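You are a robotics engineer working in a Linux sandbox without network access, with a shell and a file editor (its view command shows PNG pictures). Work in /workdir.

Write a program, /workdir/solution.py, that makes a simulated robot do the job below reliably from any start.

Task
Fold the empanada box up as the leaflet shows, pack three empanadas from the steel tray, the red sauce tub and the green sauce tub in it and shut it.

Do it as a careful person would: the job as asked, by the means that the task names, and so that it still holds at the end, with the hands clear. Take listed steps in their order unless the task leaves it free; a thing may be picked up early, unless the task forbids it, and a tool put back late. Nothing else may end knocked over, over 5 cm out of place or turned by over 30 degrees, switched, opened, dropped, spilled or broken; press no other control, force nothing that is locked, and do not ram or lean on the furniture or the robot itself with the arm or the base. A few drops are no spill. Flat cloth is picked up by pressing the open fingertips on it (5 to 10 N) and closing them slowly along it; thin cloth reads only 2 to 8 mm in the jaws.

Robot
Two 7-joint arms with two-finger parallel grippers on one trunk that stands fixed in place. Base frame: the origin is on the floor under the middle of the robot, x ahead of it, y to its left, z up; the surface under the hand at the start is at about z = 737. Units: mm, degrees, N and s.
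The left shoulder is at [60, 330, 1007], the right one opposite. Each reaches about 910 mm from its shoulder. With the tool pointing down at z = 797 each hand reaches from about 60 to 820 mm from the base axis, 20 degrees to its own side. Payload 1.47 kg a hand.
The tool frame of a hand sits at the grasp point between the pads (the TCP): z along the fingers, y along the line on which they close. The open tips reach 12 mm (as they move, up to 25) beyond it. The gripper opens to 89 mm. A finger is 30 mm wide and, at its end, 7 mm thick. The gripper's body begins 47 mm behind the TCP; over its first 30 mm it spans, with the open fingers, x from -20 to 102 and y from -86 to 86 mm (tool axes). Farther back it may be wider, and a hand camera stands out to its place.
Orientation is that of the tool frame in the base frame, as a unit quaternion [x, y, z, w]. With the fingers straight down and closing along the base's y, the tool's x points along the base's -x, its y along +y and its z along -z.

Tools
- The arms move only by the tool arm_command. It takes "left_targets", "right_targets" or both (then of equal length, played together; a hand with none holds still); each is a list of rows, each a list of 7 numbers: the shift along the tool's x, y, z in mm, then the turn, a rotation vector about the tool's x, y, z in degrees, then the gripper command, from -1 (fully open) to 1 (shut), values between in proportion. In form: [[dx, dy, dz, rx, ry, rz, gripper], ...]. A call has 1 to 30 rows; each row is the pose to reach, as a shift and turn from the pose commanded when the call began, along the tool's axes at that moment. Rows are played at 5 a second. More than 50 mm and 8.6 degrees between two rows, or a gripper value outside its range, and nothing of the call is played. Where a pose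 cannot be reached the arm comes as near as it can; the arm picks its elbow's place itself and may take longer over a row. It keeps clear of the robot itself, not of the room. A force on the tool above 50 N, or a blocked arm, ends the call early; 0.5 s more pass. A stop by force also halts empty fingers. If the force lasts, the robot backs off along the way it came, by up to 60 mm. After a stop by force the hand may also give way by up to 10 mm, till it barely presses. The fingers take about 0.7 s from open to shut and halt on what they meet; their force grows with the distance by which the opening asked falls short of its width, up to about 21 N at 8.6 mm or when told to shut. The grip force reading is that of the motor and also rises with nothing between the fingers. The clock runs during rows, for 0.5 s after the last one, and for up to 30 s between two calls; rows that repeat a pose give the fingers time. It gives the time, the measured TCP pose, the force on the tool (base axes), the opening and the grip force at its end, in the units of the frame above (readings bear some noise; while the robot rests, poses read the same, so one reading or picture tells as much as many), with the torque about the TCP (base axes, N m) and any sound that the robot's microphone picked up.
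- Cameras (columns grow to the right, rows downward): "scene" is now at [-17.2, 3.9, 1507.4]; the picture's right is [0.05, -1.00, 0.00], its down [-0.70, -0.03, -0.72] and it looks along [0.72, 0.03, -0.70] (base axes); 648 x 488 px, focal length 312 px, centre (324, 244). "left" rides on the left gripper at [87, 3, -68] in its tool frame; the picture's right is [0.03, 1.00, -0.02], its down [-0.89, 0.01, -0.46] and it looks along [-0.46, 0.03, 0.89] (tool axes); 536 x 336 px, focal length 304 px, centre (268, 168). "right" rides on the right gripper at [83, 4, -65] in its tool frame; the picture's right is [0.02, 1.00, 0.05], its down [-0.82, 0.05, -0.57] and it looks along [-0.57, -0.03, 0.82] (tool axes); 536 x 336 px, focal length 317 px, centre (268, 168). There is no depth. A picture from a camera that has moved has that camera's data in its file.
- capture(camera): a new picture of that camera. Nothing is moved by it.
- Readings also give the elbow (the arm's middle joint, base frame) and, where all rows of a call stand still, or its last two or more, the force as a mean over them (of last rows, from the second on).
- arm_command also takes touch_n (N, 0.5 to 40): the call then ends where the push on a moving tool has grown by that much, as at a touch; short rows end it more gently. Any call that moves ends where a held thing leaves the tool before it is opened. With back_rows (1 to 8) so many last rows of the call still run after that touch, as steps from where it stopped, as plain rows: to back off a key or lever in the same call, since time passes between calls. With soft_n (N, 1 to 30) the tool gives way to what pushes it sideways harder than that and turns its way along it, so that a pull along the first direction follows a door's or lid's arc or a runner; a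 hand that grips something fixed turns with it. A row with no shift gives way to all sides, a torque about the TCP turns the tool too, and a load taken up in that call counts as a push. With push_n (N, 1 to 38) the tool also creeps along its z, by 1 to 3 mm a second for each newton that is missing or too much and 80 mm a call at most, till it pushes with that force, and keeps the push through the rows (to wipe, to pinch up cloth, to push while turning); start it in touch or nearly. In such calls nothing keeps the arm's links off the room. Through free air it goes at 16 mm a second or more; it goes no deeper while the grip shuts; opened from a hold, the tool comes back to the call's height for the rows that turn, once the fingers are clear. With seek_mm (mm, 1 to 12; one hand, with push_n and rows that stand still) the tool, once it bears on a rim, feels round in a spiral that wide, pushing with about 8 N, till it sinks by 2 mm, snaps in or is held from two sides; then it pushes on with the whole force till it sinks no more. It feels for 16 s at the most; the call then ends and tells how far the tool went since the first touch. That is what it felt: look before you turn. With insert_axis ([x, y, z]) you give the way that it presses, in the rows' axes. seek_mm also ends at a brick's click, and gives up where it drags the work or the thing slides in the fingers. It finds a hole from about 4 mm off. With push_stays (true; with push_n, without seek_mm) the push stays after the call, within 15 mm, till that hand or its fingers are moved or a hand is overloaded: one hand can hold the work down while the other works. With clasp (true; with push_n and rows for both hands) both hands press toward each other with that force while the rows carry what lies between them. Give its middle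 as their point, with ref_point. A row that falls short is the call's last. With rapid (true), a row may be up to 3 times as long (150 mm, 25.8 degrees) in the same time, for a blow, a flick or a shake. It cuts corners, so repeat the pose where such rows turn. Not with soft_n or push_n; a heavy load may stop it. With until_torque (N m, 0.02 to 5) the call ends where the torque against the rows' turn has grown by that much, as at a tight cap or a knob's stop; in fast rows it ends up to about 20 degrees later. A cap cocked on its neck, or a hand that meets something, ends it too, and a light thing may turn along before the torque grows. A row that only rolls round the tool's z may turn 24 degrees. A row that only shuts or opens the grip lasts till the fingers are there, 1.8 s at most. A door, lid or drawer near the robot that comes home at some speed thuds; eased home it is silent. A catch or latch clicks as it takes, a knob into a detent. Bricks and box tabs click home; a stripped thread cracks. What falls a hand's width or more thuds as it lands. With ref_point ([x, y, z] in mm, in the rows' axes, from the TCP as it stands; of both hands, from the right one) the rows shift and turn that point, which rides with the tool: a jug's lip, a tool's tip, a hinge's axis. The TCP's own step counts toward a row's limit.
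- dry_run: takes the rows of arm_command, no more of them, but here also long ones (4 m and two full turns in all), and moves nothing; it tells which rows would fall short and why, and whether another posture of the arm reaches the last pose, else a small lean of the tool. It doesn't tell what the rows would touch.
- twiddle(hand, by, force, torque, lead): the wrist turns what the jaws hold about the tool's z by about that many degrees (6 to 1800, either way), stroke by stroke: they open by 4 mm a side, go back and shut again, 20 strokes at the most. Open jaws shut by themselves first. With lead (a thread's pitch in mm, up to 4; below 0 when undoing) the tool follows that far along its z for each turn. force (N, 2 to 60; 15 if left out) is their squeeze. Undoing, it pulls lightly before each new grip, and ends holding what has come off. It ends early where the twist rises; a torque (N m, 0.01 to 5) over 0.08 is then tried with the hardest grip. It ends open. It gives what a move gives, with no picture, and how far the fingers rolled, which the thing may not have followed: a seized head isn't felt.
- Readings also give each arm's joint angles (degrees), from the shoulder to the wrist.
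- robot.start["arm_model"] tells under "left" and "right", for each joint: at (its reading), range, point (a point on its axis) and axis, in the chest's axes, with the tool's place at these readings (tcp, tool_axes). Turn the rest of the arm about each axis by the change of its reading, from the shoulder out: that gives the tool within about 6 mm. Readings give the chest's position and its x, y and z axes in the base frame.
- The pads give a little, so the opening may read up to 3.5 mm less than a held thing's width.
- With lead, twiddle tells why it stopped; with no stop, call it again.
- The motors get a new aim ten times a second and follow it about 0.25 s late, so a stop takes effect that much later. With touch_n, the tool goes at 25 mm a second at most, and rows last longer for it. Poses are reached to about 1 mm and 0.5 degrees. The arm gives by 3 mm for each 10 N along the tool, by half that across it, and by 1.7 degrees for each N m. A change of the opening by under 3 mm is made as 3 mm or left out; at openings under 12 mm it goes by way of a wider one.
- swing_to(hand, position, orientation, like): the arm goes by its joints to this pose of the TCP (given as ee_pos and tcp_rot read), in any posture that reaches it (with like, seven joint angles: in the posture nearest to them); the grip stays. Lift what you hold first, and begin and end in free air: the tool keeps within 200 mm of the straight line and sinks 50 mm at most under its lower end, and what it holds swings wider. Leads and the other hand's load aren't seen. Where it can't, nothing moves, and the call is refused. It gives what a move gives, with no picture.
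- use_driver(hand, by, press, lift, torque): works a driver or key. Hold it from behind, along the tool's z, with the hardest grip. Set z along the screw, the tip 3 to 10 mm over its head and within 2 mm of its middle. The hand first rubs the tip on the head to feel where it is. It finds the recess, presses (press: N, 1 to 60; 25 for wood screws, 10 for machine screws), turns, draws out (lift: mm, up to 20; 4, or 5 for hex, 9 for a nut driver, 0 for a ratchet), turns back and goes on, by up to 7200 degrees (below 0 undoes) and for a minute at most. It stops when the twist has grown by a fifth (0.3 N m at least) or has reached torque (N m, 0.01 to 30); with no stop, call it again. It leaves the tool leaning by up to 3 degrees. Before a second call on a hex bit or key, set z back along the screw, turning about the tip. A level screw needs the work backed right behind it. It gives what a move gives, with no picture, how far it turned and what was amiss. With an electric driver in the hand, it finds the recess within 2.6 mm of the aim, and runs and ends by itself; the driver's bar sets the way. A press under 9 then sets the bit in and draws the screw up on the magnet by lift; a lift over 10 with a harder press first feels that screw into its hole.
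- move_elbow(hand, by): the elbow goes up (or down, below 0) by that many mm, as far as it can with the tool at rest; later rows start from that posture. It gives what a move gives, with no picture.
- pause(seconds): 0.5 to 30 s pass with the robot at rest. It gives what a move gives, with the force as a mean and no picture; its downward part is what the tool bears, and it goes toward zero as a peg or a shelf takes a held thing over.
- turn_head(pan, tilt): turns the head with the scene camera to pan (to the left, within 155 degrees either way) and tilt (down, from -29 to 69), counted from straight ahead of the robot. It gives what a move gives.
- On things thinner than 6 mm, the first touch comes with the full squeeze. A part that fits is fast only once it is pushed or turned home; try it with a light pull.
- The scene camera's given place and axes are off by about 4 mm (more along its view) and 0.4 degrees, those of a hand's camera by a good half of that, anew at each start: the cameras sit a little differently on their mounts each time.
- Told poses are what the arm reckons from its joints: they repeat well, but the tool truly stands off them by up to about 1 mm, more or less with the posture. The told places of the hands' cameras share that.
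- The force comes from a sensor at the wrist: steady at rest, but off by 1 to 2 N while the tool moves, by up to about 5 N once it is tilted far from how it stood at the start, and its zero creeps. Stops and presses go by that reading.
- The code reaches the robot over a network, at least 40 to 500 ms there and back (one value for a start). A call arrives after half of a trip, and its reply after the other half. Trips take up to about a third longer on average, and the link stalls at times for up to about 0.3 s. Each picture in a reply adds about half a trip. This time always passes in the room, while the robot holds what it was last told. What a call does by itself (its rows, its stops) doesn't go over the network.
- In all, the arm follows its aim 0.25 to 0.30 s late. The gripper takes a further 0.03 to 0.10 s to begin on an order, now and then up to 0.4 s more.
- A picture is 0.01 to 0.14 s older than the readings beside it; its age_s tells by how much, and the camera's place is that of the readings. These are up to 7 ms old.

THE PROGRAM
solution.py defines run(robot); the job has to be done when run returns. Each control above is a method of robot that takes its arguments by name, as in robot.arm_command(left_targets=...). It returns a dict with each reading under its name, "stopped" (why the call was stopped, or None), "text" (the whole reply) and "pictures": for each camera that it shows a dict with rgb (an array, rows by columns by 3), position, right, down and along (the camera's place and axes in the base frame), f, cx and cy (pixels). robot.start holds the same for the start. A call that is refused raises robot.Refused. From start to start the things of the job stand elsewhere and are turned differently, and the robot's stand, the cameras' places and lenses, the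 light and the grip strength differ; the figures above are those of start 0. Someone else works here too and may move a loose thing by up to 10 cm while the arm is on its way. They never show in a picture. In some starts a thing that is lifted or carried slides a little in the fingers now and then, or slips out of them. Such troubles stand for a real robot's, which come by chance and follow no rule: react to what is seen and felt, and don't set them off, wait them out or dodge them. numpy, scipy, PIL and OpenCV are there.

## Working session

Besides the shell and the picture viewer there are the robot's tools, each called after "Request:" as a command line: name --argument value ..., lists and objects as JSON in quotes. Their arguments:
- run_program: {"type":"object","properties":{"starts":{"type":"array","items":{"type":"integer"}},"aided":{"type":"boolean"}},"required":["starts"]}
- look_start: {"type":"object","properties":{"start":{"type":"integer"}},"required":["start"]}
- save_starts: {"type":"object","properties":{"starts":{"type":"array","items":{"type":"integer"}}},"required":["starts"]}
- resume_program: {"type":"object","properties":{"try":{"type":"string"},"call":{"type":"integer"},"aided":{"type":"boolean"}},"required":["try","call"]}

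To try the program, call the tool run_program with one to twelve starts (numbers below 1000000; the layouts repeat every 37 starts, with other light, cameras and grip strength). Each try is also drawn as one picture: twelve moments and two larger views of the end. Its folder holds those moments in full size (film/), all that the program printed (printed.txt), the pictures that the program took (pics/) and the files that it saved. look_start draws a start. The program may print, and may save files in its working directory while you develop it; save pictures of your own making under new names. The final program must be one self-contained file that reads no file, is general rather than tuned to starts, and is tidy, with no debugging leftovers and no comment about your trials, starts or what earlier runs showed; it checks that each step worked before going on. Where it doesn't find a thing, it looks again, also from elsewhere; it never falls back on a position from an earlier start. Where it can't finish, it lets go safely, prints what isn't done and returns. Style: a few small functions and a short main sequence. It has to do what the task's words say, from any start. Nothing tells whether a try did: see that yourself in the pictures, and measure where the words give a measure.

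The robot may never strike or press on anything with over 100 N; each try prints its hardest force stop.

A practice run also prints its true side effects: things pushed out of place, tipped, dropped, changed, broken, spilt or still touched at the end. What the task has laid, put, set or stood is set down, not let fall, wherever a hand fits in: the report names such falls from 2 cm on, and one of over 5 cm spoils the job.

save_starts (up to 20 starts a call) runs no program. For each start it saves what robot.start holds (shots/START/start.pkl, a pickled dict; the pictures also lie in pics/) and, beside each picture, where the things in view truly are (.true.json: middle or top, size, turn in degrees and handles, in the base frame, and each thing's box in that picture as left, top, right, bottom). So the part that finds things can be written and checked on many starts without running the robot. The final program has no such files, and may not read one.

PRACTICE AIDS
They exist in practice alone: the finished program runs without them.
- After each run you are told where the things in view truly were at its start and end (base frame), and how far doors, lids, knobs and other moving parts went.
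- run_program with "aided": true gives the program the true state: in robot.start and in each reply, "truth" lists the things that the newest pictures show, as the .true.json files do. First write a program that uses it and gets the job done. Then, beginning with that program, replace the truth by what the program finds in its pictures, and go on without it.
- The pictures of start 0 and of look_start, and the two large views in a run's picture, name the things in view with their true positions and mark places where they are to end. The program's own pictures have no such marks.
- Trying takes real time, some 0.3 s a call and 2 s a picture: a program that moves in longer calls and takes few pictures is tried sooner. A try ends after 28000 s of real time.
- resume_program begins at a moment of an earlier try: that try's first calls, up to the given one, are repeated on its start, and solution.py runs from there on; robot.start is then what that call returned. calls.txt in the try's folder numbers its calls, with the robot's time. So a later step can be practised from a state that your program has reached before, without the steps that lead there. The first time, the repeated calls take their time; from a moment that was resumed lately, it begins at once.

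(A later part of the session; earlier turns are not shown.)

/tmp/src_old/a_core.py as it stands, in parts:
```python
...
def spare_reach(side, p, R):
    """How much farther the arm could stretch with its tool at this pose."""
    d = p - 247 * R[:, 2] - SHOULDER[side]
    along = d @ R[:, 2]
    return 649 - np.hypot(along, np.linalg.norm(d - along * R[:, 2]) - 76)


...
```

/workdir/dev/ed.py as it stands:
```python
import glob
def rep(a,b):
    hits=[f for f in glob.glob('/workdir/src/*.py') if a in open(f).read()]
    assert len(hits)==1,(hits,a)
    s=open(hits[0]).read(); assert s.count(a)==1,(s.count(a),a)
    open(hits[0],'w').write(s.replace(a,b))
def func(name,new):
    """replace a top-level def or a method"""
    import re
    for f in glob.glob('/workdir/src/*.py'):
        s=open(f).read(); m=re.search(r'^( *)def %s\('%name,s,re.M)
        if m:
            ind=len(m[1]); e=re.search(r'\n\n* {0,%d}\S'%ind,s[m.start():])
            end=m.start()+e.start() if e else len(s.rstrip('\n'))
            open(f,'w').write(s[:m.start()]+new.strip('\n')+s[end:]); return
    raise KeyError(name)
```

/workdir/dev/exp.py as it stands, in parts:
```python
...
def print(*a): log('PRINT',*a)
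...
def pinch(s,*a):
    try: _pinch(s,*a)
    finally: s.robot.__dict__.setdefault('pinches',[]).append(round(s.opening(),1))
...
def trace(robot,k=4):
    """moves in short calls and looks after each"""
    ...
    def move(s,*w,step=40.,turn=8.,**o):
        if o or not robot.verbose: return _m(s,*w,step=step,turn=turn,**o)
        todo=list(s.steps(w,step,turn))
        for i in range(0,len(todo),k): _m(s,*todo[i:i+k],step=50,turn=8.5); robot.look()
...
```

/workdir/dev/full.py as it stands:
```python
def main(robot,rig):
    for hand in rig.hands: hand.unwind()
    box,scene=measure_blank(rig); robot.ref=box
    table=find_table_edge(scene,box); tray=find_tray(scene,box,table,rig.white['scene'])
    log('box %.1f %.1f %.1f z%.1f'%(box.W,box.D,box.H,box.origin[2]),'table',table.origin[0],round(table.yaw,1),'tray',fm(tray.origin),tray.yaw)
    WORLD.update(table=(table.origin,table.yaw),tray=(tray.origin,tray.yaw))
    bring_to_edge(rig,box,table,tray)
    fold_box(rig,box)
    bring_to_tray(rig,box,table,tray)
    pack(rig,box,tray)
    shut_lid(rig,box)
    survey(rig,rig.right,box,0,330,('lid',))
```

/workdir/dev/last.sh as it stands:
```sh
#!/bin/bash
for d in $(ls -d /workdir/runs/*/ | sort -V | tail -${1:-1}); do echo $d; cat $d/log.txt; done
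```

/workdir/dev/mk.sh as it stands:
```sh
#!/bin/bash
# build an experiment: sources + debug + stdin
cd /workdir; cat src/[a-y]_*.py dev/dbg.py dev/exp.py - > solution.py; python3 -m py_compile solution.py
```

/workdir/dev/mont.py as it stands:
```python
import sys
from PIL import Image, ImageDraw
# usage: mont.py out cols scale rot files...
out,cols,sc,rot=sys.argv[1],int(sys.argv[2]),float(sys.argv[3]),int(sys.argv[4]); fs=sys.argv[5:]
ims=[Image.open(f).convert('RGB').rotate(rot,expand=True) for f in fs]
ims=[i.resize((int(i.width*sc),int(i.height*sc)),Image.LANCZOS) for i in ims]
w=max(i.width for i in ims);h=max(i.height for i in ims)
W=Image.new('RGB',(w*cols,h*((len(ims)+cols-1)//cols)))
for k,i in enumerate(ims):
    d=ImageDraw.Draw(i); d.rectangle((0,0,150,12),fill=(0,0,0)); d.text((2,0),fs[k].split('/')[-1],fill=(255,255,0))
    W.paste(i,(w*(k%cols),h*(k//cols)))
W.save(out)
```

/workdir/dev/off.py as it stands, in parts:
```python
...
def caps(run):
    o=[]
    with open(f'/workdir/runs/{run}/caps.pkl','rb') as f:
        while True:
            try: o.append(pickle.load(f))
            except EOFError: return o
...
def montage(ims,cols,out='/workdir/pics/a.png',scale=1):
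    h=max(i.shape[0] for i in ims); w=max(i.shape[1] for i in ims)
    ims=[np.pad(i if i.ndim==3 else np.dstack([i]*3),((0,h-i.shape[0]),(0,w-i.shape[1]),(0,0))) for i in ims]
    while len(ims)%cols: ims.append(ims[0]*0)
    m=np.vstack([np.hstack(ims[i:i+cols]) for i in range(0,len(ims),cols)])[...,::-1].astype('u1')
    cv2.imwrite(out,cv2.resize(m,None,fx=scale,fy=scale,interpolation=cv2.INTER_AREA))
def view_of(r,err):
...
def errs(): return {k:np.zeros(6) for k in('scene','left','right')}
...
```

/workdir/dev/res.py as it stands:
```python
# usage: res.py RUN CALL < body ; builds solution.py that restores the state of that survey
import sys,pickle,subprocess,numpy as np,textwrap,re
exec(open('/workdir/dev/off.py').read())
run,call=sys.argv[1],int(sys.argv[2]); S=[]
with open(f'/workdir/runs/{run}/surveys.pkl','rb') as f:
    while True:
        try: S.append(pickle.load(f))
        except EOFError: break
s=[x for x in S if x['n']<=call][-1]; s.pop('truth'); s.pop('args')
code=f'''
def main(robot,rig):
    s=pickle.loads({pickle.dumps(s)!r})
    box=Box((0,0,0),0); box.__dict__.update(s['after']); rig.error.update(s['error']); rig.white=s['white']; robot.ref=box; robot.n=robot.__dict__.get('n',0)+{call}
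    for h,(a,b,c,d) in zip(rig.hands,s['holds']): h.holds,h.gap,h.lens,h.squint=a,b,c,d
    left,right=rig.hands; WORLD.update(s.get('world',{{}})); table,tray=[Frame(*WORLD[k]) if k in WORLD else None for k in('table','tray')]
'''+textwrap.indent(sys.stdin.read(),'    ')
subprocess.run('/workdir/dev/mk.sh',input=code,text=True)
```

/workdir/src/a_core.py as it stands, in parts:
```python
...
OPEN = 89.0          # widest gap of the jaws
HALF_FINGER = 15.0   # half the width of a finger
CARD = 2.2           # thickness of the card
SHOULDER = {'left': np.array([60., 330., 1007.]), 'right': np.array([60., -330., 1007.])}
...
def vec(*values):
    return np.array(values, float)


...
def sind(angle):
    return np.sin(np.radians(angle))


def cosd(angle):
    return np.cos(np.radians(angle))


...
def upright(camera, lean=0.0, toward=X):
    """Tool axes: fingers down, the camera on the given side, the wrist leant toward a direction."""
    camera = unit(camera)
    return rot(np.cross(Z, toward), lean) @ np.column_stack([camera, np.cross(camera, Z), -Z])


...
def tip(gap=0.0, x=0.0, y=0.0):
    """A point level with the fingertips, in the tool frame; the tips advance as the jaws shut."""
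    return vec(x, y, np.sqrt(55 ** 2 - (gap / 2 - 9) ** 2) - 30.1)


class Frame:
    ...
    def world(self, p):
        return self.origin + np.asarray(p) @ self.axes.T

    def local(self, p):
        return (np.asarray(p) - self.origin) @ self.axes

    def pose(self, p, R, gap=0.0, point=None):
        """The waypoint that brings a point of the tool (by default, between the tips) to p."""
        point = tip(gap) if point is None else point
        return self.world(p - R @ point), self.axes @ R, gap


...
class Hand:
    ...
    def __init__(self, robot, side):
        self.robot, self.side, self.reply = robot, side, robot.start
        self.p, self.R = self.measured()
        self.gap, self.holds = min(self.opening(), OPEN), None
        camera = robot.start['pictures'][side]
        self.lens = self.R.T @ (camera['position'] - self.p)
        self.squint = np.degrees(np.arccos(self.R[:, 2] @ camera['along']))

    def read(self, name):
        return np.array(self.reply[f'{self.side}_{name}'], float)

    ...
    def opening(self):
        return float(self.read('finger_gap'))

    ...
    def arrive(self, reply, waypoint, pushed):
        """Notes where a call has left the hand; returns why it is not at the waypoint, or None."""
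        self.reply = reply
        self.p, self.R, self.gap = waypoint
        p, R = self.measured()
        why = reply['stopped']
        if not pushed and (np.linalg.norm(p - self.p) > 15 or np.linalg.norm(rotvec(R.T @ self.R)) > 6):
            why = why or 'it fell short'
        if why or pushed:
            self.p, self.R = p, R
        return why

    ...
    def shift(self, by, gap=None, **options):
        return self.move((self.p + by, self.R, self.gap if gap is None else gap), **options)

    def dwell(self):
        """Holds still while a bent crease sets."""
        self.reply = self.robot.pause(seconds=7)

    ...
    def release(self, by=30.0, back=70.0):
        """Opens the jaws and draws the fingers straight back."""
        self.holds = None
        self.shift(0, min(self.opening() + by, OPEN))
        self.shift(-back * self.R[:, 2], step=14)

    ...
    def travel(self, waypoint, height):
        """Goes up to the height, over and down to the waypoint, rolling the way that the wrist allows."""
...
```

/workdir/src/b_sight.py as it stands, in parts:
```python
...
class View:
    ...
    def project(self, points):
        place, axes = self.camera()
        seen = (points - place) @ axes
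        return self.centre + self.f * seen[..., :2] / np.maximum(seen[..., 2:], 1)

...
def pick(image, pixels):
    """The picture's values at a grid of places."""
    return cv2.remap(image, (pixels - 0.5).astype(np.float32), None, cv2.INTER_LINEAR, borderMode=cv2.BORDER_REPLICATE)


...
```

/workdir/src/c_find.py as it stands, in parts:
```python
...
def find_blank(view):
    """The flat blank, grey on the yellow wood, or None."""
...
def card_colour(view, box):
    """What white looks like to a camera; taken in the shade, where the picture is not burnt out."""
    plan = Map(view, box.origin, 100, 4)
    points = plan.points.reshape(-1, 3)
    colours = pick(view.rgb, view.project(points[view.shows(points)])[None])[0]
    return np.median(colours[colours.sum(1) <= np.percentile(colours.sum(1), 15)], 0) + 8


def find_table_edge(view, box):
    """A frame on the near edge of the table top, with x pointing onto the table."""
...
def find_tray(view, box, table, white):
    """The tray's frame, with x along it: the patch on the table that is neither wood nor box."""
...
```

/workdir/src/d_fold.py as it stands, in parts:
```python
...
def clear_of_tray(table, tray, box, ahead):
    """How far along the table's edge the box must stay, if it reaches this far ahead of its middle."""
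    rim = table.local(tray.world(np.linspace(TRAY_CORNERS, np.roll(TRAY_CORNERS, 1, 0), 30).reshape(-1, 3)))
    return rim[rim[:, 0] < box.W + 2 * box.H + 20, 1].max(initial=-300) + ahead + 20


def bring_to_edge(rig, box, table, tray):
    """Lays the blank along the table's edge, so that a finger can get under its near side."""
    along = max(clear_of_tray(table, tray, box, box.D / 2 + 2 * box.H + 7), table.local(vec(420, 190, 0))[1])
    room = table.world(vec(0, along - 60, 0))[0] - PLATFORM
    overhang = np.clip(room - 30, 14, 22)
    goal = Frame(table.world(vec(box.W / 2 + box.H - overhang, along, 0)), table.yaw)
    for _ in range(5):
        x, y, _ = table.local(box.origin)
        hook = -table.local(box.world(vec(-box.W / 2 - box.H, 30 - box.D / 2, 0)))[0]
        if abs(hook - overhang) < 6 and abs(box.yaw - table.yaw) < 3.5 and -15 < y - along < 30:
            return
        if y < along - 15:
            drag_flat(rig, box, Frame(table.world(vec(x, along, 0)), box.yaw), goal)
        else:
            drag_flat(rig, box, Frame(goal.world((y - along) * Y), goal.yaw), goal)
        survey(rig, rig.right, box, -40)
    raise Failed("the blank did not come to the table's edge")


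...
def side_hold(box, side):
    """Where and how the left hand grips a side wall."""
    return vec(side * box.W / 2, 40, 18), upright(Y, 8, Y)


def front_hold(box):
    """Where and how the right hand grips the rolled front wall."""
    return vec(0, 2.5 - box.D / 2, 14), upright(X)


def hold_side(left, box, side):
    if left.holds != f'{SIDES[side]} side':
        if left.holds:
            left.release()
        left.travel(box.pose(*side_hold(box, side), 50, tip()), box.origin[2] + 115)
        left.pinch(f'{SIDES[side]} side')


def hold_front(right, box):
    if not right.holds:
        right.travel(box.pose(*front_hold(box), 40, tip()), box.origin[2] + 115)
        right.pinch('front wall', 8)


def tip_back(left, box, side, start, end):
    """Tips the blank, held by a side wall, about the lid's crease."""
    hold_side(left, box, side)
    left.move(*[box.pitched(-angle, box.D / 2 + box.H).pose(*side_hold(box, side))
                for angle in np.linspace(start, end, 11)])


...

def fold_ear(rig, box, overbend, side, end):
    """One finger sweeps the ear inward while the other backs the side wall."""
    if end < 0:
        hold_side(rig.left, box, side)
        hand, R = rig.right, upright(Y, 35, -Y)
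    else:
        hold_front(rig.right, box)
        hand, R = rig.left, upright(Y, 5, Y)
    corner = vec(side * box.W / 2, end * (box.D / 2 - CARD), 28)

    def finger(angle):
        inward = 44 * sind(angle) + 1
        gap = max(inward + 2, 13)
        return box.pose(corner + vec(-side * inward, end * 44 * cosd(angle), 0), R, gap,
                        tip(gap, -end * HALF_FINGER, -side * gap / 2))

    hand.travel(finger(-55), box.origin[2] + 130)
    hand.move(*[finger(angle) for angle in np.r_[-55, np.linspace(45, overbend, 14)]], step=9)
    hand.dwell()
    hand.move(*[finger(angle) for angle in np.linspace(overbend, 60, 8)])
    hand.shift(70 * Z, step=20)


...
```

View /workdir/pics/a.png

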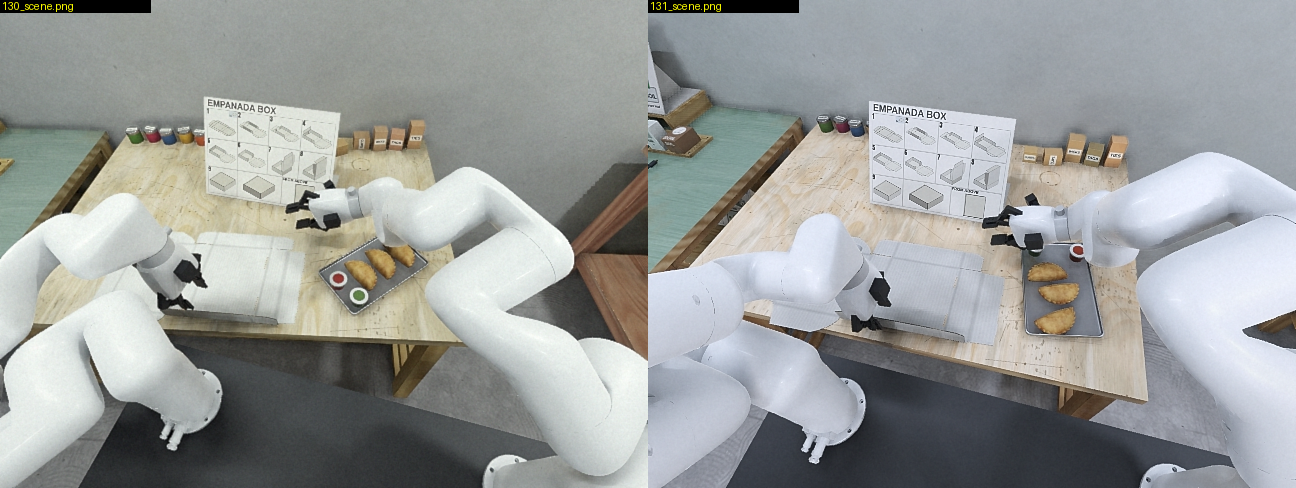

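```bash
cd /workdir && cat > dev/t_leaf.py <<'E'
exec(open('/workdir/dev/off.py').read())
ims=[]
for run in ['046_start0']+['043_start%d'%i for i in (1,2,4,5,6,8,10,11)]:
    v=view_of(caps(run)[0][2],errs()); box=find_blank(v); table=find_table_edge(v,box); tray=find_tray(v,box,table,card_colour(v,box))
    x,y=np.meshgrid(np.arange(650,-330,-3.),np.arange(850,-450,-3.),indexing='ij')
    im=pick(v.rgb,v.project(table.world(np.stack([x,y,0*x],-1)))).astype('u1').copy()
    px=lambda p:(int((850-p[1])/3),int((650-p[0])/3))
    for d in (0,400,500): cv2.line(im,px((d,850)),px((d,-450)),(255,0,0),1)
    for h,r in(('left',290),('right',705)): cv2.circle(im,px(table.local(SHOULDER[h])),int(r/3),(0,0,255),1)
    cv2.putText(im,run[4:],(5,20),0,.6,(0,0,0),2); ims.append(im[:260])
    print(run,box.origin,round(box.yaw),vec(box.W,box.D,box.H),table.origin[0],round(table.yaw),tray.origin,tray.yaw)
montage(ims,3)
E
python3 dev/t_leaf.py
```

```text
046_start0 [545.6 221.8 737. ] -10 [208.1 188.7  55.6] 366.0 11 [ 614.  -185.4  745. ] -18
043_start1 [518.7 199.5 737. ] -44 [209.  200.5  56.2] 275.0 -10 [ 473.1 -200.   745. ] -36
043_start2 [555.4 210.8 737. ] 21 [190.9 190.   57.6] 342.0 11 [ 535.5 -131.   745. ] 24
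043_start4 [496.8 174.5 737. ] -10 [201.6 206.   51.2] 289.0 -7 [ 490.5 -126.5  745. ] -15
043_start5 [428.2 418.6 737. ] -12 [229.9 175.4  48.8] 293.0 11 [493.2   4.4 745. ] -39
043_start6 [471.9 259.7 737. ] 14 [223.  176.4  54.6] 238.0 1 [454.7 -81.  745. ] 36
043_start8 [422.7 318.9 737. ] 19 [198.6 196.1  58.1] 221.0 1 [468.4 -88.4 745. ] 12
043_start10 [551.5 115.5 737. ] 35 [231.5 183.4  57.4] 352.0 -9 [ 560.1 -249.5  745. ] -81
043_start11 [550.4 155.6 737. ] -10 [226.6 176.3  52.1] 280.0 -11 [ 424.7 -149.6  745. ] -3
```

View /workdir/pics/a.png

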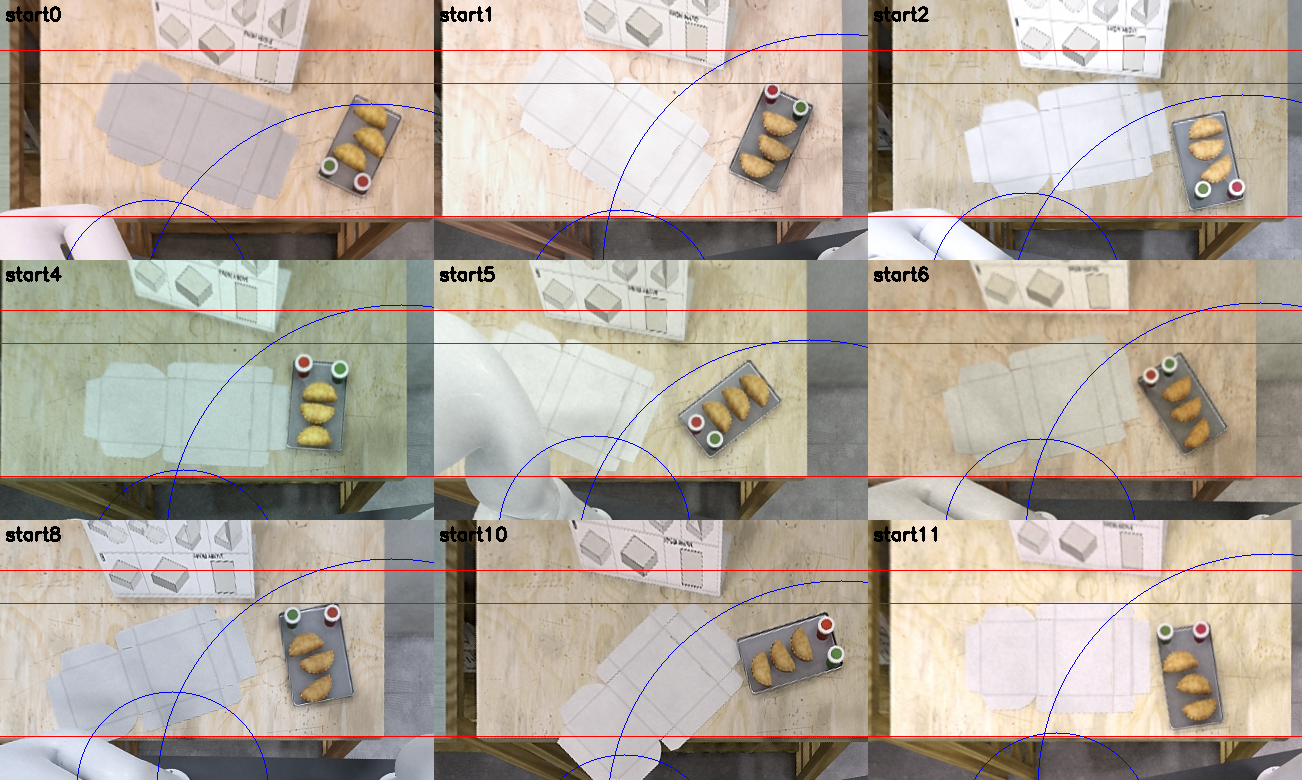

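```bash
cd /workdir && python3 - <<'E'
exec(open('dev/ed.py').read())
rep("        self.gap, self.holds = min(self.opening(), OPEN), None","        self.gap, self.holds, self.pushed = min(self.opening(), OPEN), None, False")
rep('''        if not pushed and (np''','''        sprung, self.pushed = pushed or self.pushed, pushed
        if not sprung and (np''')
rep("        if why or pushed:","        if why or sprung:")
rep("    return vec(side * box.W / 2, 40, 18), upright(Y, 8, Y)","    return vec(side * box.W / 2, 30, box.H - 27), upright(-Y, 45, Y)")
rep('''    along = max(clear_of_tray(table, tray, box, box.D / 2 + 2 * box.H + 7), table.local(vec(420, 190, 0))[1])
''','''    def spare_reach(y):
        """The left wrist must keep off its shoulder, the right one near enough to its own."""
        left, right = table.world([(box.H - 20, y + 220, 210), (box.H - 20 + box.W / 2, y - box.D / 2, 285)])
        return min(np.linalg.norm(left - SHOULDER['left']) - 280, 705 - np.linalg.norm(right - SHOULDER['right']))

    along = max(clear_of_tray(table, tray, box, box.D / 2 + 2 * box.H + 7), max(range(120, 400, 10), key=spare_reach))
''')
func('fold_ear','''
def fold_ear(rig, box, overbend, side, end):
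    """One finger sweeps the ear inward while the other backs the side wall."""
    if end < 0:
        hold_side(rig.left, box, side)
    else:
        hold_front(rig.right, box)
    hand, corner = rig.right if end < 0 else rig.left, vec(side * box.W / 2, end * (box.D / 2 - CARD), 28)

    def finger(angle):
        inward = 44 * sind(angle) + 1
        gap = max(inward + 2, 13)
        return box.pose(corner + vec(-side * inward, end * 44 * cosd(angle), 0), upright(-end * Y, 35, end * Y), gap,
                        tip(gap, HALF_FINGER, side * end * gap / 2))

    hand.travel(finger(-55), box.origin[2] + 130)
    hand.move(*[finger(angle) for angle in np.r_[-55, np.linspace(45, overbend, 14)]], step=9)
    hand.dwell()
    hand.move(*[finger(angle) for angle in np.linspace(overbend, 60, 8)])
    hand.shift(70 * Z, step=20)
''')
E
dev/mk.sh < dev/full.py
```

```text
(no output)
```

Request:
run_program --starts '[0,5,8]' --aided true

```text
start 0: the program ran to its end; ended at 297 s after 143 calls; force stops 0; side effects: eb box front is still touched; eb box inner is still touched; eb box right side is still touched; picture: runs/049_start0/film.png
truly, at the start (base frame, mm): empanada box middle [548.0, 227.0, 738.0], turned -10.0 degrees; empanada middle [579.0, -161.0, 755.0], turned -111.0 degrees; empanada box inside top [548.0, 228.0, 739.0], turned -10.0 degrees; empanada middle [715.0, -198.0, 755.0], turned -110.0 degrees; empanada middle [636.0, -212.0, 755.0], turned -120.0 degrees; sauce tub middle [495.0, -203.0, 755.0], turned -88.0 degrees; sauce tub middle [521.0, -99.0, 755.0], turned -156.0 degrees; empanada box left side middle [416.0, 249.0, 738.0], turned to 0.0 degrees (shut 90.0, open 0.0); empanada box left front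 ear middle [396.0, 128.0, 738.0], turned to -0.0 degrees (shut 90.0, open 0.0); empanada box front wall middle [527.0, 104.0, 738.0], turned to -0.0 degrees (shut 90.0, open 0.0); empanada box wall top middle [522.0, 74.0, 738.0], turned to -0.0 degrees (shut 90.0, open 0.0); empanada box inner wall middle [516.0, 45.0, 738.0], turned to -0.0 degrees (shut 90.0, open 0.0); steel tray middle [615.0, -180.0, 743.0], turned -104.0 degrees; empanada box left back ear middle [437.0, 370.0, 738.0], turned to 0.0 degrees (shut 90.0, open 0.0); empanada box back wall middle [569.0, 349.0, 738.0], turned to -0.0 degrees (shut 90.0, open 0.0); empanada box right side middle [679.0, 204.0, 738.0], turned to 0.0 degrees (shut 90.0, open 0.0)
truly, at the end (base frame, mm): empanada box middle [451.0, 314.0, 738.0], turned 8.0 degrees; empanada middle [579.0, -161.0, 755.0], turned -111.0 degrees; empanada box inside top [451.0, 316.0, 739.0], turned 8.0 degrees; empanada middle [636.0, -212.0, 755.0], turned -120.0 degrees; sauce tub middle [521.0, -99.0, 755.0], turned -156.0 degrees; empanada box wall top middle [464.0, 220.0, 796.0], turned to 24.1 degrees (shut 90.0, open 0.0); empanada box inner wall middle [461.0, 241.0, 779.0], turned to 110.3 degrees (shut 90.0, open 0.0); empanada box front wall middle [465.0, 219.0, 766.0], turned to 89.6 degrees (shut 90.0, open 0.0); empanada box right side middle [555.0, 329.0, 766.0], turned to 90.0 degrees (shut 90.0, open 0.0); empanada box right back ear middle [538.0, 451.0, 766.0], turned to -1.5 degrees (shut 90.0, open 0.0); empanada box right front ear middle [539.0, 232.0, 766.0], turned to 89.6 degrees (shut 90.0, open 0.0); empanada box back wall middle [433.0, 437.0, 738.0], turned to -0.4 degrees (shut 90.0, open 0.0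); empanada box left side middle [344.0, 299.0, 766.0], turned to 84.6 degrees (shut 90.0, open 0.0); empanada box right lid wing middle [539.0, 578.0, 738.0], turned to 0.4 degrees (shut 90.0, open 0.0); empanada box left back ear middle [324.0, 420.0, 766.0], turned to -4.2 degrees (shut 90.0, open 0.0); empanada box lid middle [416.0, 557.0, 738.0], turned to 0.1 degrees (shut 90.0, open 0.0)
truly, parts that move: empanada box left side turns from 90 (shut) to 0 (open) degrees: 0 at the start, 0 to 145.1 on the way, 84.6 at the end; empanada box left front ear turns from 90 (shut) to 0 (open) degrees: -0 at the start, -16.4 to 138.4 on the way, 89.5 at the end; empanada box front wall turns from 90 (shut) to 0 (open) degrees: -0 at the start, -8.4 to 89.6 on the way, 89.6 at the end; empanada box wall top turns from 90 (shut) to 0 (open) degrees: -0 at the start, -3.6 to 24.1 on the way, 24.1 at the end; empanada box inner wall turns from 90 (shut) to 0 (open) degrees: -0 at the start, -2.9 to 110.3 on the way, 110.3 at the end; empanada box left back ear turns from 90 (shut) to 0 (open) degrees: 0 at the start, -16.4 to 0 on the way, -4.2 at the end; empanada box back wall turns from 90 (shut) to 0 (open) degrees: -0 at the start, -1.2 to 9.9 on the way, -0.4 at the end; empanada box right side turns from 90 (shut) to 0 (open) degrees: 0 at the start, 0 to 145.1 on the way, 90 at the end

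start 5: the program ran to its end; ended at 315 s after 158 calls; force stops 0; side effects: eb box front is still touched; eb box inner is still touched; eb box right side is still touched; picture: runs/049_start5/film.png
truly, at the start (base frame, mm): empanada box middle [426.0, 419.0, 734.0], turned -11.0 degrees; empanada middle [517.0, -15.0, 753.0], turned -134.0 degrees; empanada box inside top [426.0, 420.0, 735.0], turned -11.0 degrees; empanada middle [467.0, 32.0, 753.0], turned -128.0 degrees; empanada middle [568.0, -61.0, 753.0], turned -127.0 degrees; sauce tub middle [419.0, 91.0, 753.0], turned 116.0 degrees; sauce tub middle [383.0, 29.0, 753.0], turned -111.0 degrees; steel tray middle [494.0, 5.0, 739.0], turned -130.0 degrees; empanada box front wall middle [403.0, 308.0, 734.0], turned to -0.0 degrees (shut 90.0, open 0.0); empanada box back wall middle [448.0, 529.0, 734.0], turned to -0.0 degrees (shut 90.0, open 0.0); empanada box left side middle [288.0, 447.0, 734.0], turned to 0.0 degrees (shut 90.0, open 0.0); empanada box wall top middle [398.0, 282.0, 734.0], turned to -0.0 degrees (shut 90.0, open 0.0); empanada box right side middle [563.0, 391.0, 734.0], turned to 0.0 degrees (shut 90.0, open 0.0); empanada box inner wall middle [393.0, 256.0, 734.0], turned to -0.0 degrees (shut 90.0, open 0.0); empanada box left front ear middle [265.0, 332.0, 734.0], turned to -0.0 degrees (shut 90.0, open 0.0); empanada box left back ear middle [311.0, 556.0, 734.0], turned to 0.0 degrees (shut 90.0, open 0.0)
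truly, at the end (base frame, mm): empanada box middle [361.0, 384.0, 734.0], turned 10.0 degrees; empanada middle [517.0, -15.0, 753.0], turned -134.0 degrees; empanada box inside top [361.0, 385.0, 735.0], turned 10.0 degrees; empanada middle [467.0, 32.0, 753.0], turned -128.0 degrees; empanada middle [568.0, -61.0, 753.0], turned -127.0 degrees; sauce tub middle [419.0, 91.0, 753.0], turned 116.0 degrees; empanada box wall top middle [375.0, 299.0, 783.0], turned to 90.5 degrees (shut 90.0, open 0.0); empanada box inner wall middle [374.0, 307.0, 760.0], turned to 75.6 degrees (shut 90.0, open 0.0); empanada box front wall middle [376.0, 297.0, 758.0], turned to 89.1 degrees (shut 90.0, open 0.0); empanada box right side middle [475.0, 403.0, 758.0], turned to 90.1 degrees (shut 90.0, open 0.0); empanada box right front ear middle [458.0, 313.0, 758.0], turned to 89.6 degrees (shut 90.0, open 0.0); empanada box back wall middle [342.0, 495.0, 734.0], turned to 0.0 degrees (shut 90.0, open 0.0); empanada box left side middle [247.0, 365.0, 758.0], turned to 89.9 degrees (shut 90.0, open 0.0); empanada box right lid wing middle [454.0, 628.0, 734.0], turned to 0.3 degrees (shut 90.0, open 0.0); empanada box lid middle [324.0, 603.0, 734.0], turned to -0.0 degrees (shut 90.0, open 0.0); empanada box left back ear middle [228.0, 475.0, 758.0], turned to -2.0 degrees (shut 90.0, open 0.0)
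truly, parts that move: empanada box front wall turns from 90 (shut) to 0 (open) degrees: -0 at the start, -10.9 to 90.5 on the way, 89.1 at the end; empanada box back wall turns from 90 (shut) to 0 (open) degrees: -0 at the start, -0.8 to 10.2 on the way, 0 at the end; empanada box left side turns from 90 (shut) to 0 (open) degrees: 0 at the start, 0 to 144.9 on the way, 89.9 at the end; empanada box wall top turns from 90 (shut) to 0 (open) degrees: -0 at the start, -4.7 to 100 on the way, 90.5 at the end; empanada box right side turns from 90 (shut) to 0 (open) degrees: 0 at the start, 0 to 144.8 on the way, 90.1 at the end; empanada box inner wall turns from 90 (shut) to 0 (open) degrees: -0 at the start, -4.1 to 75.6 on the way, 75.6 at the end; empanada box left front ear turns from 90 (shut) to 0 (open) degrees: -0 at the start, -15 to 138.1 on the way, 89.6 at the end; empanada box left back ear turns from 90 (shut) to 0 (open) degrees: 0 at the start, -15 to 0 on the way, -2 at the end

start 8: the program ran to its end; ended at 288 s after 143 calls; force stops 0; side effects: eb box front is still touched; eb box inner is still touched; eb box right side is still touched; picture: runs/049_start8/film.png
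truly, at the start (base frame, mm): empanada box middle [432.0, 319.0, 734.0], turned 19.0 degrees; empanada middle [499.0, -57.0, 751.0], turned -72.0 degrees; empanada box inside top [432.0, 320.0, 735.0], turned 19.0 degrees; empanada middle [440.0, -97.0, 751.0], turned 110.0 degrees; empanada middle [361.0, -97.0, 751.0], turned 124.0 degrees; sauce tub middle [572.0, -132.0, 752.0], turned -146.0 degrees; sauce tub middle [565.0, -18.0, 752.0], turned -107.0 degrees; steel tray middle [469.0, -91.0, 739.0], turned 101.0 degrees; empanada box front wall middle [473.0, 198.0, 734.0], turned to -0.0 degrees (shut 90.0, open 0.0); empanada box right side middle [554.0, 360.0, 734.0], turned to 0.0 degrees (shut 90.0, open 0.0); empanada box wall top middle [483.0, 168.0, 734.0], turned to -0.0 degrees (shut 90.0, open 0.0); empanada box left side middle [310.0, 278.0, 734.0], turned to 0.0 degrees (shut 90.0, open 0.0); empanada box back wall middle [391.0, 441.0, 734.0], turned to -0.0 degrees (shut 90.0, open 0.0); empanada box right front ear middle [594.0, 243.0, 734.0], turned to -0.0 degrees (shut 90.0, open 0.0); empanada box inner wall middle [493.0, 138.0, 734.0], turned to -0.0 degrees (shut 90.0, open 0.0); empanada box left front ear middle [350.0, 160.0, 734.0], turned to -0.0 degrees (shut 90.0, open 0.0)
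truly, at the end (base frame, mm): empanada box middle [360.0, 364.0, 734.0], turned 2.0 degrees; empanada middle [499.0, -57.0, 751.0], turned -72.0 degrees; empanada box inside top [360.0, 366.0, 735.0], turned 2.0 degrees; empanada middle [440.0, -97.0, 751.0], turned 110.0 degrees; empanada middle [361.0, -97.0, 751.0], turned 124.0 degrees; sauce tub middle [572.0, -132.0, 752.0], turned -146.0 degrees; sauce tub middle [565.0, -18.0, 752.0], turned -107.0 degrees; empanada box wall top middle [364.0, 267.0, 794.0], turned to 31.1 degrees (shut 90.0, open 0.0); empanada box inner wall middle [363.0, 284.0, 772.0], turned to 116.2 degrees (shut 90.0, open 0.0); empanada box front wall middle [364.0, 266.0, 763.0], turned to 89.9 degrees (shut 90.0, open 0.0); empanada box right side middle [460.0, 368.0, 763.0], turned to 90.4 degrees (shut 90.0, open 0.0); empanada box right front ear middle [436.0, 271.0, 763.0], turned to 89.6 degrees (shut 90.0, open 0.0); empanada box back wall middle [355.0, 493.0, 734.0], turned to -0.0 degrees (shut 90.0, open 0.0); empanada box left side middle [258.0, 360.0, 763.0], turned to 84.8 degrees (shut 90.0, open 0.0); empanada box right lid wing middle [470.0, 626.0, 734.0], turned to 0.5 degrees (shut 90.0, open 0.0); empanada box lid middle [350.0, 617.0, 734.0], turned to 0.0 degrees (shut 90.0, open 0.0)
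truly, parts that move: empanada box front wall turns from 90 (shut) to 0 (open) degrees: -0 at the start, -6.2 to 90 on the way, 89.9 at the end; empanada box right side turns from 90 (shut) to 0 (open) degrees: 0 at the start, -5.4 to 143.2 on the way, 90.4 at the end; empanada box wall top turns from 90 (shut) to 0 (open) degrees: -0 at the start, -1.6 to 31.1 on the way, 31.1 at the end; empanada box left side turns from 90 (shut) to 0 (open) degrees: 0 at the start, 0 to 145.3 on the way, 84.8 at the end; empanada box back wall turns from 90 (shut) to 0 (open) degrees: -0 at the start, -0.2 to 8.1 on the way, -0 at the end; empanada box right front ear turns from 90 (shut) to 0 (open) degrees: -0 at the start, -5.5 to 135.5 on the way, 89.6 at the end; empanada box inner wall turns from 90 (shut) to 0 (open) degrees: -0 at the start, -1.2 to 116.2 on the way, 116.2 at the end; empanada box left front ear turns from 90 (shut) to 0 (open) degrees: -0 at the start, -16.5 to 136.8 on the way, 89.6 at the end
```

```bash
cd /workdir && dev/last.sh 3
```

```text
/workdir/runs/049_start0/
box 209.8 190.6 55.9 z737.1 table 367.0 11.4 tray 615.2,-181.6,745.1 -18
100 #51 survey q0.99 at(466,311,3) err(0.0,0.6,-0.4)
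120 #64 survey q0.96 at(454,313,8) err(0.5,0.7,-0.0)
135 #73 survey q0.92 at(455,313,8) err(0.3,1.1,-0.0)
166 #87 survey q0.82 at(452,313,8) err(0.4,0.4,-0.1) ns=83/85 nfe=0/-5 nbe=0/-5
213 #106 survey q0.90 at(452,314,8) err(-0.2,0.8,0.3) TILT1 ns=86/90 nfe=0/-5 nbe=0/-5 fs=84/85
239 #117 survey q0.90 at(452,314,8) err(-0.3,0.8,0.1) nfe=80/80 nbe=0/-5
274 #133 survey q0.92 at(452,314,8) err(0.8,0.7,0.1) ns=86/86 fs=87/90 ffe=78/80
#140 FAIL main:1237 > fold_box:938 > fold:928 > roll_front:870 > move:175 Failed('the right hand could not go on: it fell short')
left [549. 374. 783.] J [-90.  87.  79. 114. -48.  59. -73.] F [0.9 0.7 1.6]
right [463. 235. 800.] J [ 41.  58.  24.  62. -21.  63.  56.] F [-3.4  6.6 24.3]
296 #143 look end box(451,314,738)y8 t0 fw=90 iw=110 lbe=-4 lfe=90 ls=84 rbe=-2 rfe=90 rs=90 wt=23
pinches [2.0, 2.0, 2.0]
/workdir/runs/049_start5/
box 231.0 175.8 48.6 z732.8 table 291.0 11.6 tray 494.4,5.3,740.8 -39
101 #51 survey q0.91 at(376,387,1) err(0.3,-0.5,-0.3)
121 #64 survey q0.94 at(367,384,7) err(0.6,0.4,0.2)
140 #77 survey q0.93 at(363,384,9) err(0.7,0.1,-0.2)
154 #86 survey q0.92 at(363,384,9) err(0.6,0.5,-0.2)
187 #100 survey q0.91 at(361,384,9) err(1.0,-0.3,-0.3) ns=86/85
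232 #119 survey q0.96 at(360,385,9) err(-0.3,-0.5,-0.3) TILT1 ns=89/90 fs=84/85
257 #130 survey q0.95 at(361,385,9) err(0.8,-0.5,-0.4) nfe=79/82
293 #146 survey q0.90 at(361,386,9) err(0.9,0.4,-0.4) fs=88/90 ffe=78/79
#155 FAIL main:1237 > fold_box:938 > fold:928 > roll_front:872 > pinch:1209 > pinch:189 Failed('the right hand did not get hold of the front wall')
left [466. 451. 771.] J [-108.   92.   81.  120.  -52.   70.  -78.] F [0.2 1.1 3.9]
right [374. 301. 771.] J [-92. -80. 110.  48.  70.  82.  33.] F [1.  4.8 5. ]
314 #158 look end box(361,384,734)y10 t0 fw=89 iw=76 lbe=-2 lfe=90 ls=90 rbe=-2 rfe=90 rs=90 wt=90
pinches [2.1, 2.1, 2.1, 14.8]
/workdir/runs/049_start8/
box 199.3 197.5 58.2 z733.0 table 227.0 1.0 tray 473.7,-90.0,741.0 12
97 #50 survey q0.93 at(366,356,4) err(0.4,-1.3,-0.2)
115 #63 survey q0.93 at(360,360,2) err(0.6,-1.3,-0.0)
132 #73 survey q0.91 at(360,360,2) err(-0.1,-1.1,0.0)
163 #87 survey q0.81 at(359,360,2) err(0.8,-0.7,0.0) ns=84/86 nfe=0/-5 nbe=0/-4
207 #106 survey q0.92 at(358,362,2) err(0.2,-1.0,-0.2) ns=88/90 nfe=0/-5 nbe=0/-5 fs=83/84
232 #117 survey q0.97 at(359,361,2) err(0.4,-1.0,-0.3) nfe=79/81 nbe=0/-5
266 #133 survey q0.86 at(359,362,2) err(0.4,-0.7,-0.3) ns=86/86 nbe=0/-5 fs=87/90 ffe=78/80
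#140 FAIL main:1237 > fold_box:938 > fold:928 > roll_front:870 > move:175 Failed('the right hand could not go on: it fell short')
left [456. 414. 781.] J [-106.   92.   82.  123.  -52.   72.  -79.] F [0.  0.5 2.9]
right [363. 277. 799.] J [-83. -72. 112.  66.  65.  77.  35.] F [-5.6 -3.1 35.3]
288 #143 look end box(360,364,734)y2 t0 fw=90 iw=116 lbe=-5 lfe=90 ls=85 rbe=-1 rfe=90 rs=90 wt=29
pinches [1.9, 1.9, 1.9]
```

```bash
cd /workdir && sed -n '/^def roll_front/,/^def raise/p' runs/041_start0/solution.py | tail -22; tail -8 runs/030_start0/log.txt | cut -c1-200; grep -l -i "click" runs/*/*.txt | head; python3 dev/mont.py pics/a.png 2 1.1 0 $(ls runs/049_start5/pics/*.png | tail -3 | head -2) $(ls runs/049_start8/pics/*.png | tail -3 | head -2)
```

```text
    def backer(z, lean, gap):
        return box.pose(crease + vec(0, -1, z), upright(X, lean, -Y), gap, tip(gap, 0, max(gap, 7) / 2))

    tip_back(left, box, 0, 12)
    right.travel(pusher(-2 * H - 15, 45, 45, 0), box.origin[2] + 160)
    right.move(pusher(-2 * H + 14, 45, 45, 0), step=10)
    right.picture()
    tip_back(left, box, 12, 0)
    right.robot.look()
    r = 2 * H - 12
    way = [pusher(-r * cosd(a), r * sind(a), np.interp(a, (50, 90), (45, 25)), np.interp(a, (50, 90), (0, 42)))
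           for a in np.arange(30, 91, 6)]
    way += [pusher(3 + 37 * cosd(a), H + 2 + 37 * sind(a), 25, 42) for a in np.arange(75, -1, -15)]
    way += [backer(H - 24, 20, 40), backer(H - 28, 12, 38), backer(H - 32, 5, 34), backer(H - 36, 0, 30), backer(14, 0, 26),
            backer(14, 0, 18), backer(14, 0, 12), backer(14, 0, 0)]
    for k in range(0, len(way), 2):
        right.move(*way[k:k + 2], step=8)
        if k % 4 == 2: right.picture()


def raise_back(left, right, box, length):
167 #77 r -4.6,-80.9,45.2 F -0.7,-1.1,3.1 g34   iw=43 lfe=91 rfe=91 rs=90 wt=101
169 #79 r -4.1,-83.4,33.4 F 0.2,0.2,1.7 g26   box(473,241,738)y3 t0 iw=55 lfe=90 wt=102
170 #80 r -4.7,-89.2,33.6 F -0.2,1.7,1.5 g17   bw=0 box(473,240,738)y3 t0 fw=89 iw=78 rfe=90 wt=89
172 #82 r -3.9,-93.5,33.5 F -1.1,0.3,2.8 g6   bw=-1 box(473,241,738)y3 t0 fw=90 iw=106 rs=89 wt=74
172 #83 look  
J [-70. -37.  91. 155.  61.  44.  62.] [  48.   145.1 1239.8] [47. 46.  2. 83. -2. 51. 46.] [ 226.9 -149.  1174.2]
173 #84 r -3.9,-93.4,32.5 F -0.1,-0.2,0.2 g40   iw=98 wt=81
173 #85 look  
```

View /workdir/pics/a.png

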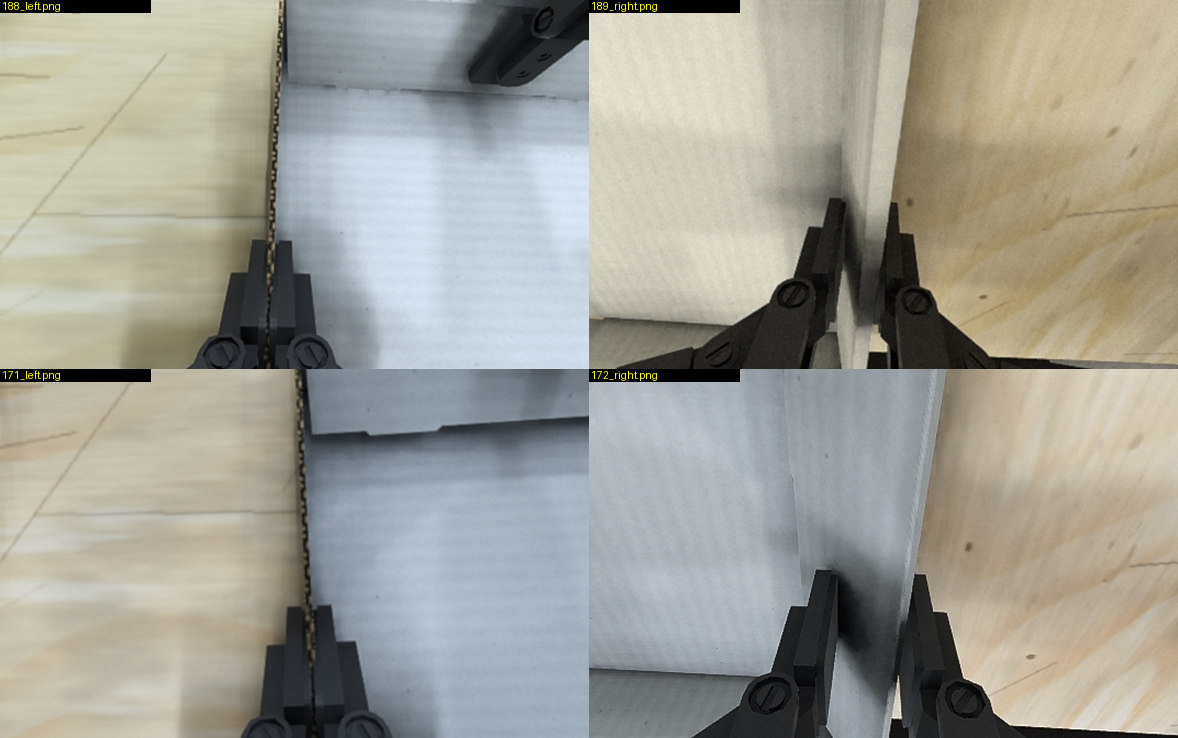

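```bash
cd /workdir && python3 - <<'E'
exec(open('dev/ed.py').read())
func('roll_front','''
def roll_front(rig, box, _):
    """Raises the front wall with the back of a finger, rolls it over the ears and pinches it home."""
    right, H, crease = rig.right, box.H, vec(0, -box.D / 2, 0)

    def pusher(y, z, lean, gap):
        return box.pose(crease + vec(0, y, z), upright(X, lean, -Y), gap, tip(gap, 0, -gap / 2 - 7))

    def closer(angle):
        """One pad backs the front wall; the other draws the inner wall in, sliding up it so that the tabs ride."""
        r, lean = H - np.interp(angle, (0, 80), (9, 20)), np.interp(angle, (0, 60), (25, 0))
        y = 4 + r * cosd(angle)
        gap = (y + 1) / cosd(lean)
        return box.pose(crease + vec(0, y, H + 3 - r * sind(angle)), upright(X, lean, -Y), gap, tip(gap, 0, -gap / 2))

    right.travel(pusher(-2 * H - 15, 56, 45, 0), box.origin[2] + 160)
    tip_back(rig.left, box, 1, 0, 15)
    right.move(pusher(-2 * H + 24, 56, 45, 0), step=10)
    tip_back(rig.left, box, 1, 15, 0)
    r = 2 * H - 12
    way = [pusher(-r * cosd(a), r * sind(a), np.interp(a, (50, 90), (45, 25)), np.interp(a, (50, 90), (0, H)))
           for a in np.arange(42, 91, 6)]
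    right.move(*way, step=8)
    right.robot.verbose = True
    way = [pusher(3 + (H - 3) * cosd(a), H + 2 + (H - 8) * sind(a), 25, H) for a in np.arange(90, -1, -15)]
    right.move(*way, *[closer(angle) for angle in range(10, 81, 10)], step=8)
    right.move(box.pose(*front_hold(box), 0, tip() + (H - 30) * Z))
    right.pinch('front wall', 8)
    rig.left.release()
    box.angle.update(front=90.0, top=85.0)
''')
E
python3 dev/res.py 049_start5 146 <<'E'
trace(robot,2); robot.verbose=False
roll_front(rig,box,0)
E
```

```text
(no output)
```

Request:
resume_program --try "049_start5" --call 146 --aided true

```text
start 5: the program ran to its end; ended at 324 s after 27 calls; force stops 0; side effects: eb box front is still touched; eb box inner is still touched; eb box right side is still touched; picture: runs/050_start5/film.png
truly, at the start (base frame, mm): empanada box middle [426.0, 419.0, 734.0], turned -11.0 degrees; empanada middle [517.0, -15.0, 753.0], turned -134.0 degrees; empanada box inside top [426.0, 420.0, 735.0], turned -11.0 degrees; empanada middle [467.0, 32.0, 753.0], turned -128.0 degrees; empanada middle [568.0, -61.0, 753.0], turned -127.0 degrees; sauce tub middle [419.0, 91.0, 753.0], turned 116.0 degrees; sauce tub middle [383.0, 29.0, 753.0], turned -111.0 degrees; steel tray middle [494.0, 5.0, 739.0], turned -130.0 degrees; empanada box front wall middle [403.0, 308.0, 734.0], turned to -0.0 degrees (shut 90.0, open 0.0); empanada box back wall middle [448.0, 529.0, 734.0], turned to -0.0 degrees (shut 90.0, open 0.0); empanada box left side middle [288.0, 447.0, 734.0], turned to 0.0 degrees (shut 90.0, open 0.0); empanada box wall top middle [398.0, 282.0, 734.0], turned to -0.0 degrees (shut 90.0, open 0.0); empanada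 box right side middle [563.0, 391.0, 734.0], turned to 0.0 degrees (shut 90.0, open 0.0); empanada box inner wall middle [393.0, 256.0, 734.0], turned to -0.0 degrees (shut 90.0, open 0.0); empanada box left front ear middle [265.0, 332.0, 734.0], turned to -0.0 degrees (shut 90.0, open 0.0); empanada box left back ear middle [311.0, 556.0, 734.0], turned to 0.0 degrees (shut 90.0, open 0.0)
truly, at the end (base frame, mm): empanada box middle [359.0, 389.0, 734.0], turned 9.0 degrees; empanada middle [517.0, -15.0, 753.0], turned -134.0 degrees; empanada box inside top [358.0, 390.0, 735.0], turned 9.0 degrees; empanada middle [467.0, 32.0, 753.0], turned -128.0 degrees; empanada middle [568.0, -61.0, 753.0], turned -127.0 degrees; sauce tub middle [419.0, 91.0, 753.0], turned 116.0 degrees; empanada box inner wall middle [372.0, 303.0, 810.0], turned to 12.7 degrees (shut 90.0, open 0.0); empanada box wall top middle [373.0, 296.0, 785.0], turned to 11.6 degrees (shut 90.0, open 0.0); empanada box front wall middle [372.0, 299.0, 758.0], turned to 83.1 degrees (shut 90.0, open 0.0); empanada box right side middle [473.0, 406.0, 758.0], turned to 89.9 degrees (shut 90.0, open 0.0); empanada box right front ear middle [455.0, 317.0, 758.0], turned to 89.4 degrees (shut 90.0, open 0.0); empanada box left front ear middle [285.0, 290.0, 762.0], turned to 88.4 degrees (shut 90.0, open 0.0); empanada box back wall middle [342.0, 500.0, 734.0], turned to -0.0 degrees (shut 90.0, open 0.0); empanada box left side middle [241.0, 371.0, 758.0], turned to 81.9 degrees (shut 90.0, open 0.0); empanada box right lid wing middle [455.0, 631.0, 734.0], turned to 0.2 degrees (shut 90.0, open 0.0); empanada box lid middle [325.0, 608.0, 734.0], turned to 0.0 degrees (shut 90.0, open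 0.0)
truly, parts that move: empanada box front wall turns from 90 (shut) to 0 (open) degrees: -0 at the start, -10.9 to 90.5 on the way, 83.1 at the end; empanada box back wall turns from 90 (shut) to 0 (open) degrees: -0 at the start, -0.8 to 10.2 on the way, -0 at the end; empanada box left side turns from 90 (shut) to 0 (open) degrees: 0 at the start, 0 to 144.9 on the way, 81.9 at the end; empanada box wall top turns from 90 (shut) to 0 (open) degrees: -0 at the start, -4.7 to 11.6 on the way, 11.6 at the end; empanada box right side turns from 90 (shut) to 0 (open) degrees: 0 at the start, 0 to 144.8 on the way, 89.9 at the end; empanada box inner wall turns from 90 (shut) to 0 (open) degrees: -0 at the start, -4.1 to 12.7 on the way, 12.7 at the end; empanada box left front ear turns from 90 (shut) to 0 (open) degrees: -0 at the start, -15 to 138.1 on the way, 88.4 at the end; empanada box left back ear turns from 90 (shut) to 0 (open) degrees: 0 at the start, -15 to 0 on the way, -2 at the end
```

```bash
cd /workdir && dev/last.sh
```

```text
/workdir/runs/050_start5/
312 #156 r 0.4,-118.3,98.6 F 0.4,-1.0,1.6 g50   box(359,389,734)y9 t0 fw=72 iw=5 lfe=86 ls=82 rbe=-1 rfe=89 rs=90 wt=6
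314 #158 r 0.6,-106.6,96.1 F -0.2,-0.7,2.5 g52   fw=76 iw=6 lfe=87 wt=7
315 #160 r 0.6,-96.3,91.4 F 0.7,-0.3,3.1 g52   fw=77 iw=7 wt=8
317 #162 r 0.5,-86.9,84.8 F -0.0,-0.2,3.6 g53   fw=79 iw=8 lfe=88 wt=9
318 #164 r 0.6,-82.2,75.7 F -0.5,-1.1,4.9 g55   fw=84 iw=4 lfe=89 wt=4
320 #166 r 1.0,-77.5,72.7 F -2.2,-2.5,13.5 g56   fw=90 iw=0 lfe=90 rfe=90 wt=-1
320 #167 look  wt=0
322 #168 r 1.1,-75.0,71.5 F -2.6,-2.4,17.7 g56   iw=2 wt=2
323 #170 r 1.3,-76.1,68.4 F -0.9,-1.7,19.2 g56   fw=83 iw=12 lfe=88 rfe=89 wt=12
#170 FAIL main:1242 > roll_front:875 > move:1233 > move:175 Failed('the right hand could not go on: it fell short')
left [466. 451. 771.] J [-108.   92.   80.  121.  -52.   70.  -78.] F [0.2 0.9 4.3]
right [374. 311. 801.] J [-84. -74. 111.  65.  77.  73.  24.] F [-0.6 -1.8 19.2]
323 #173 look end iw=13
pinches None
```

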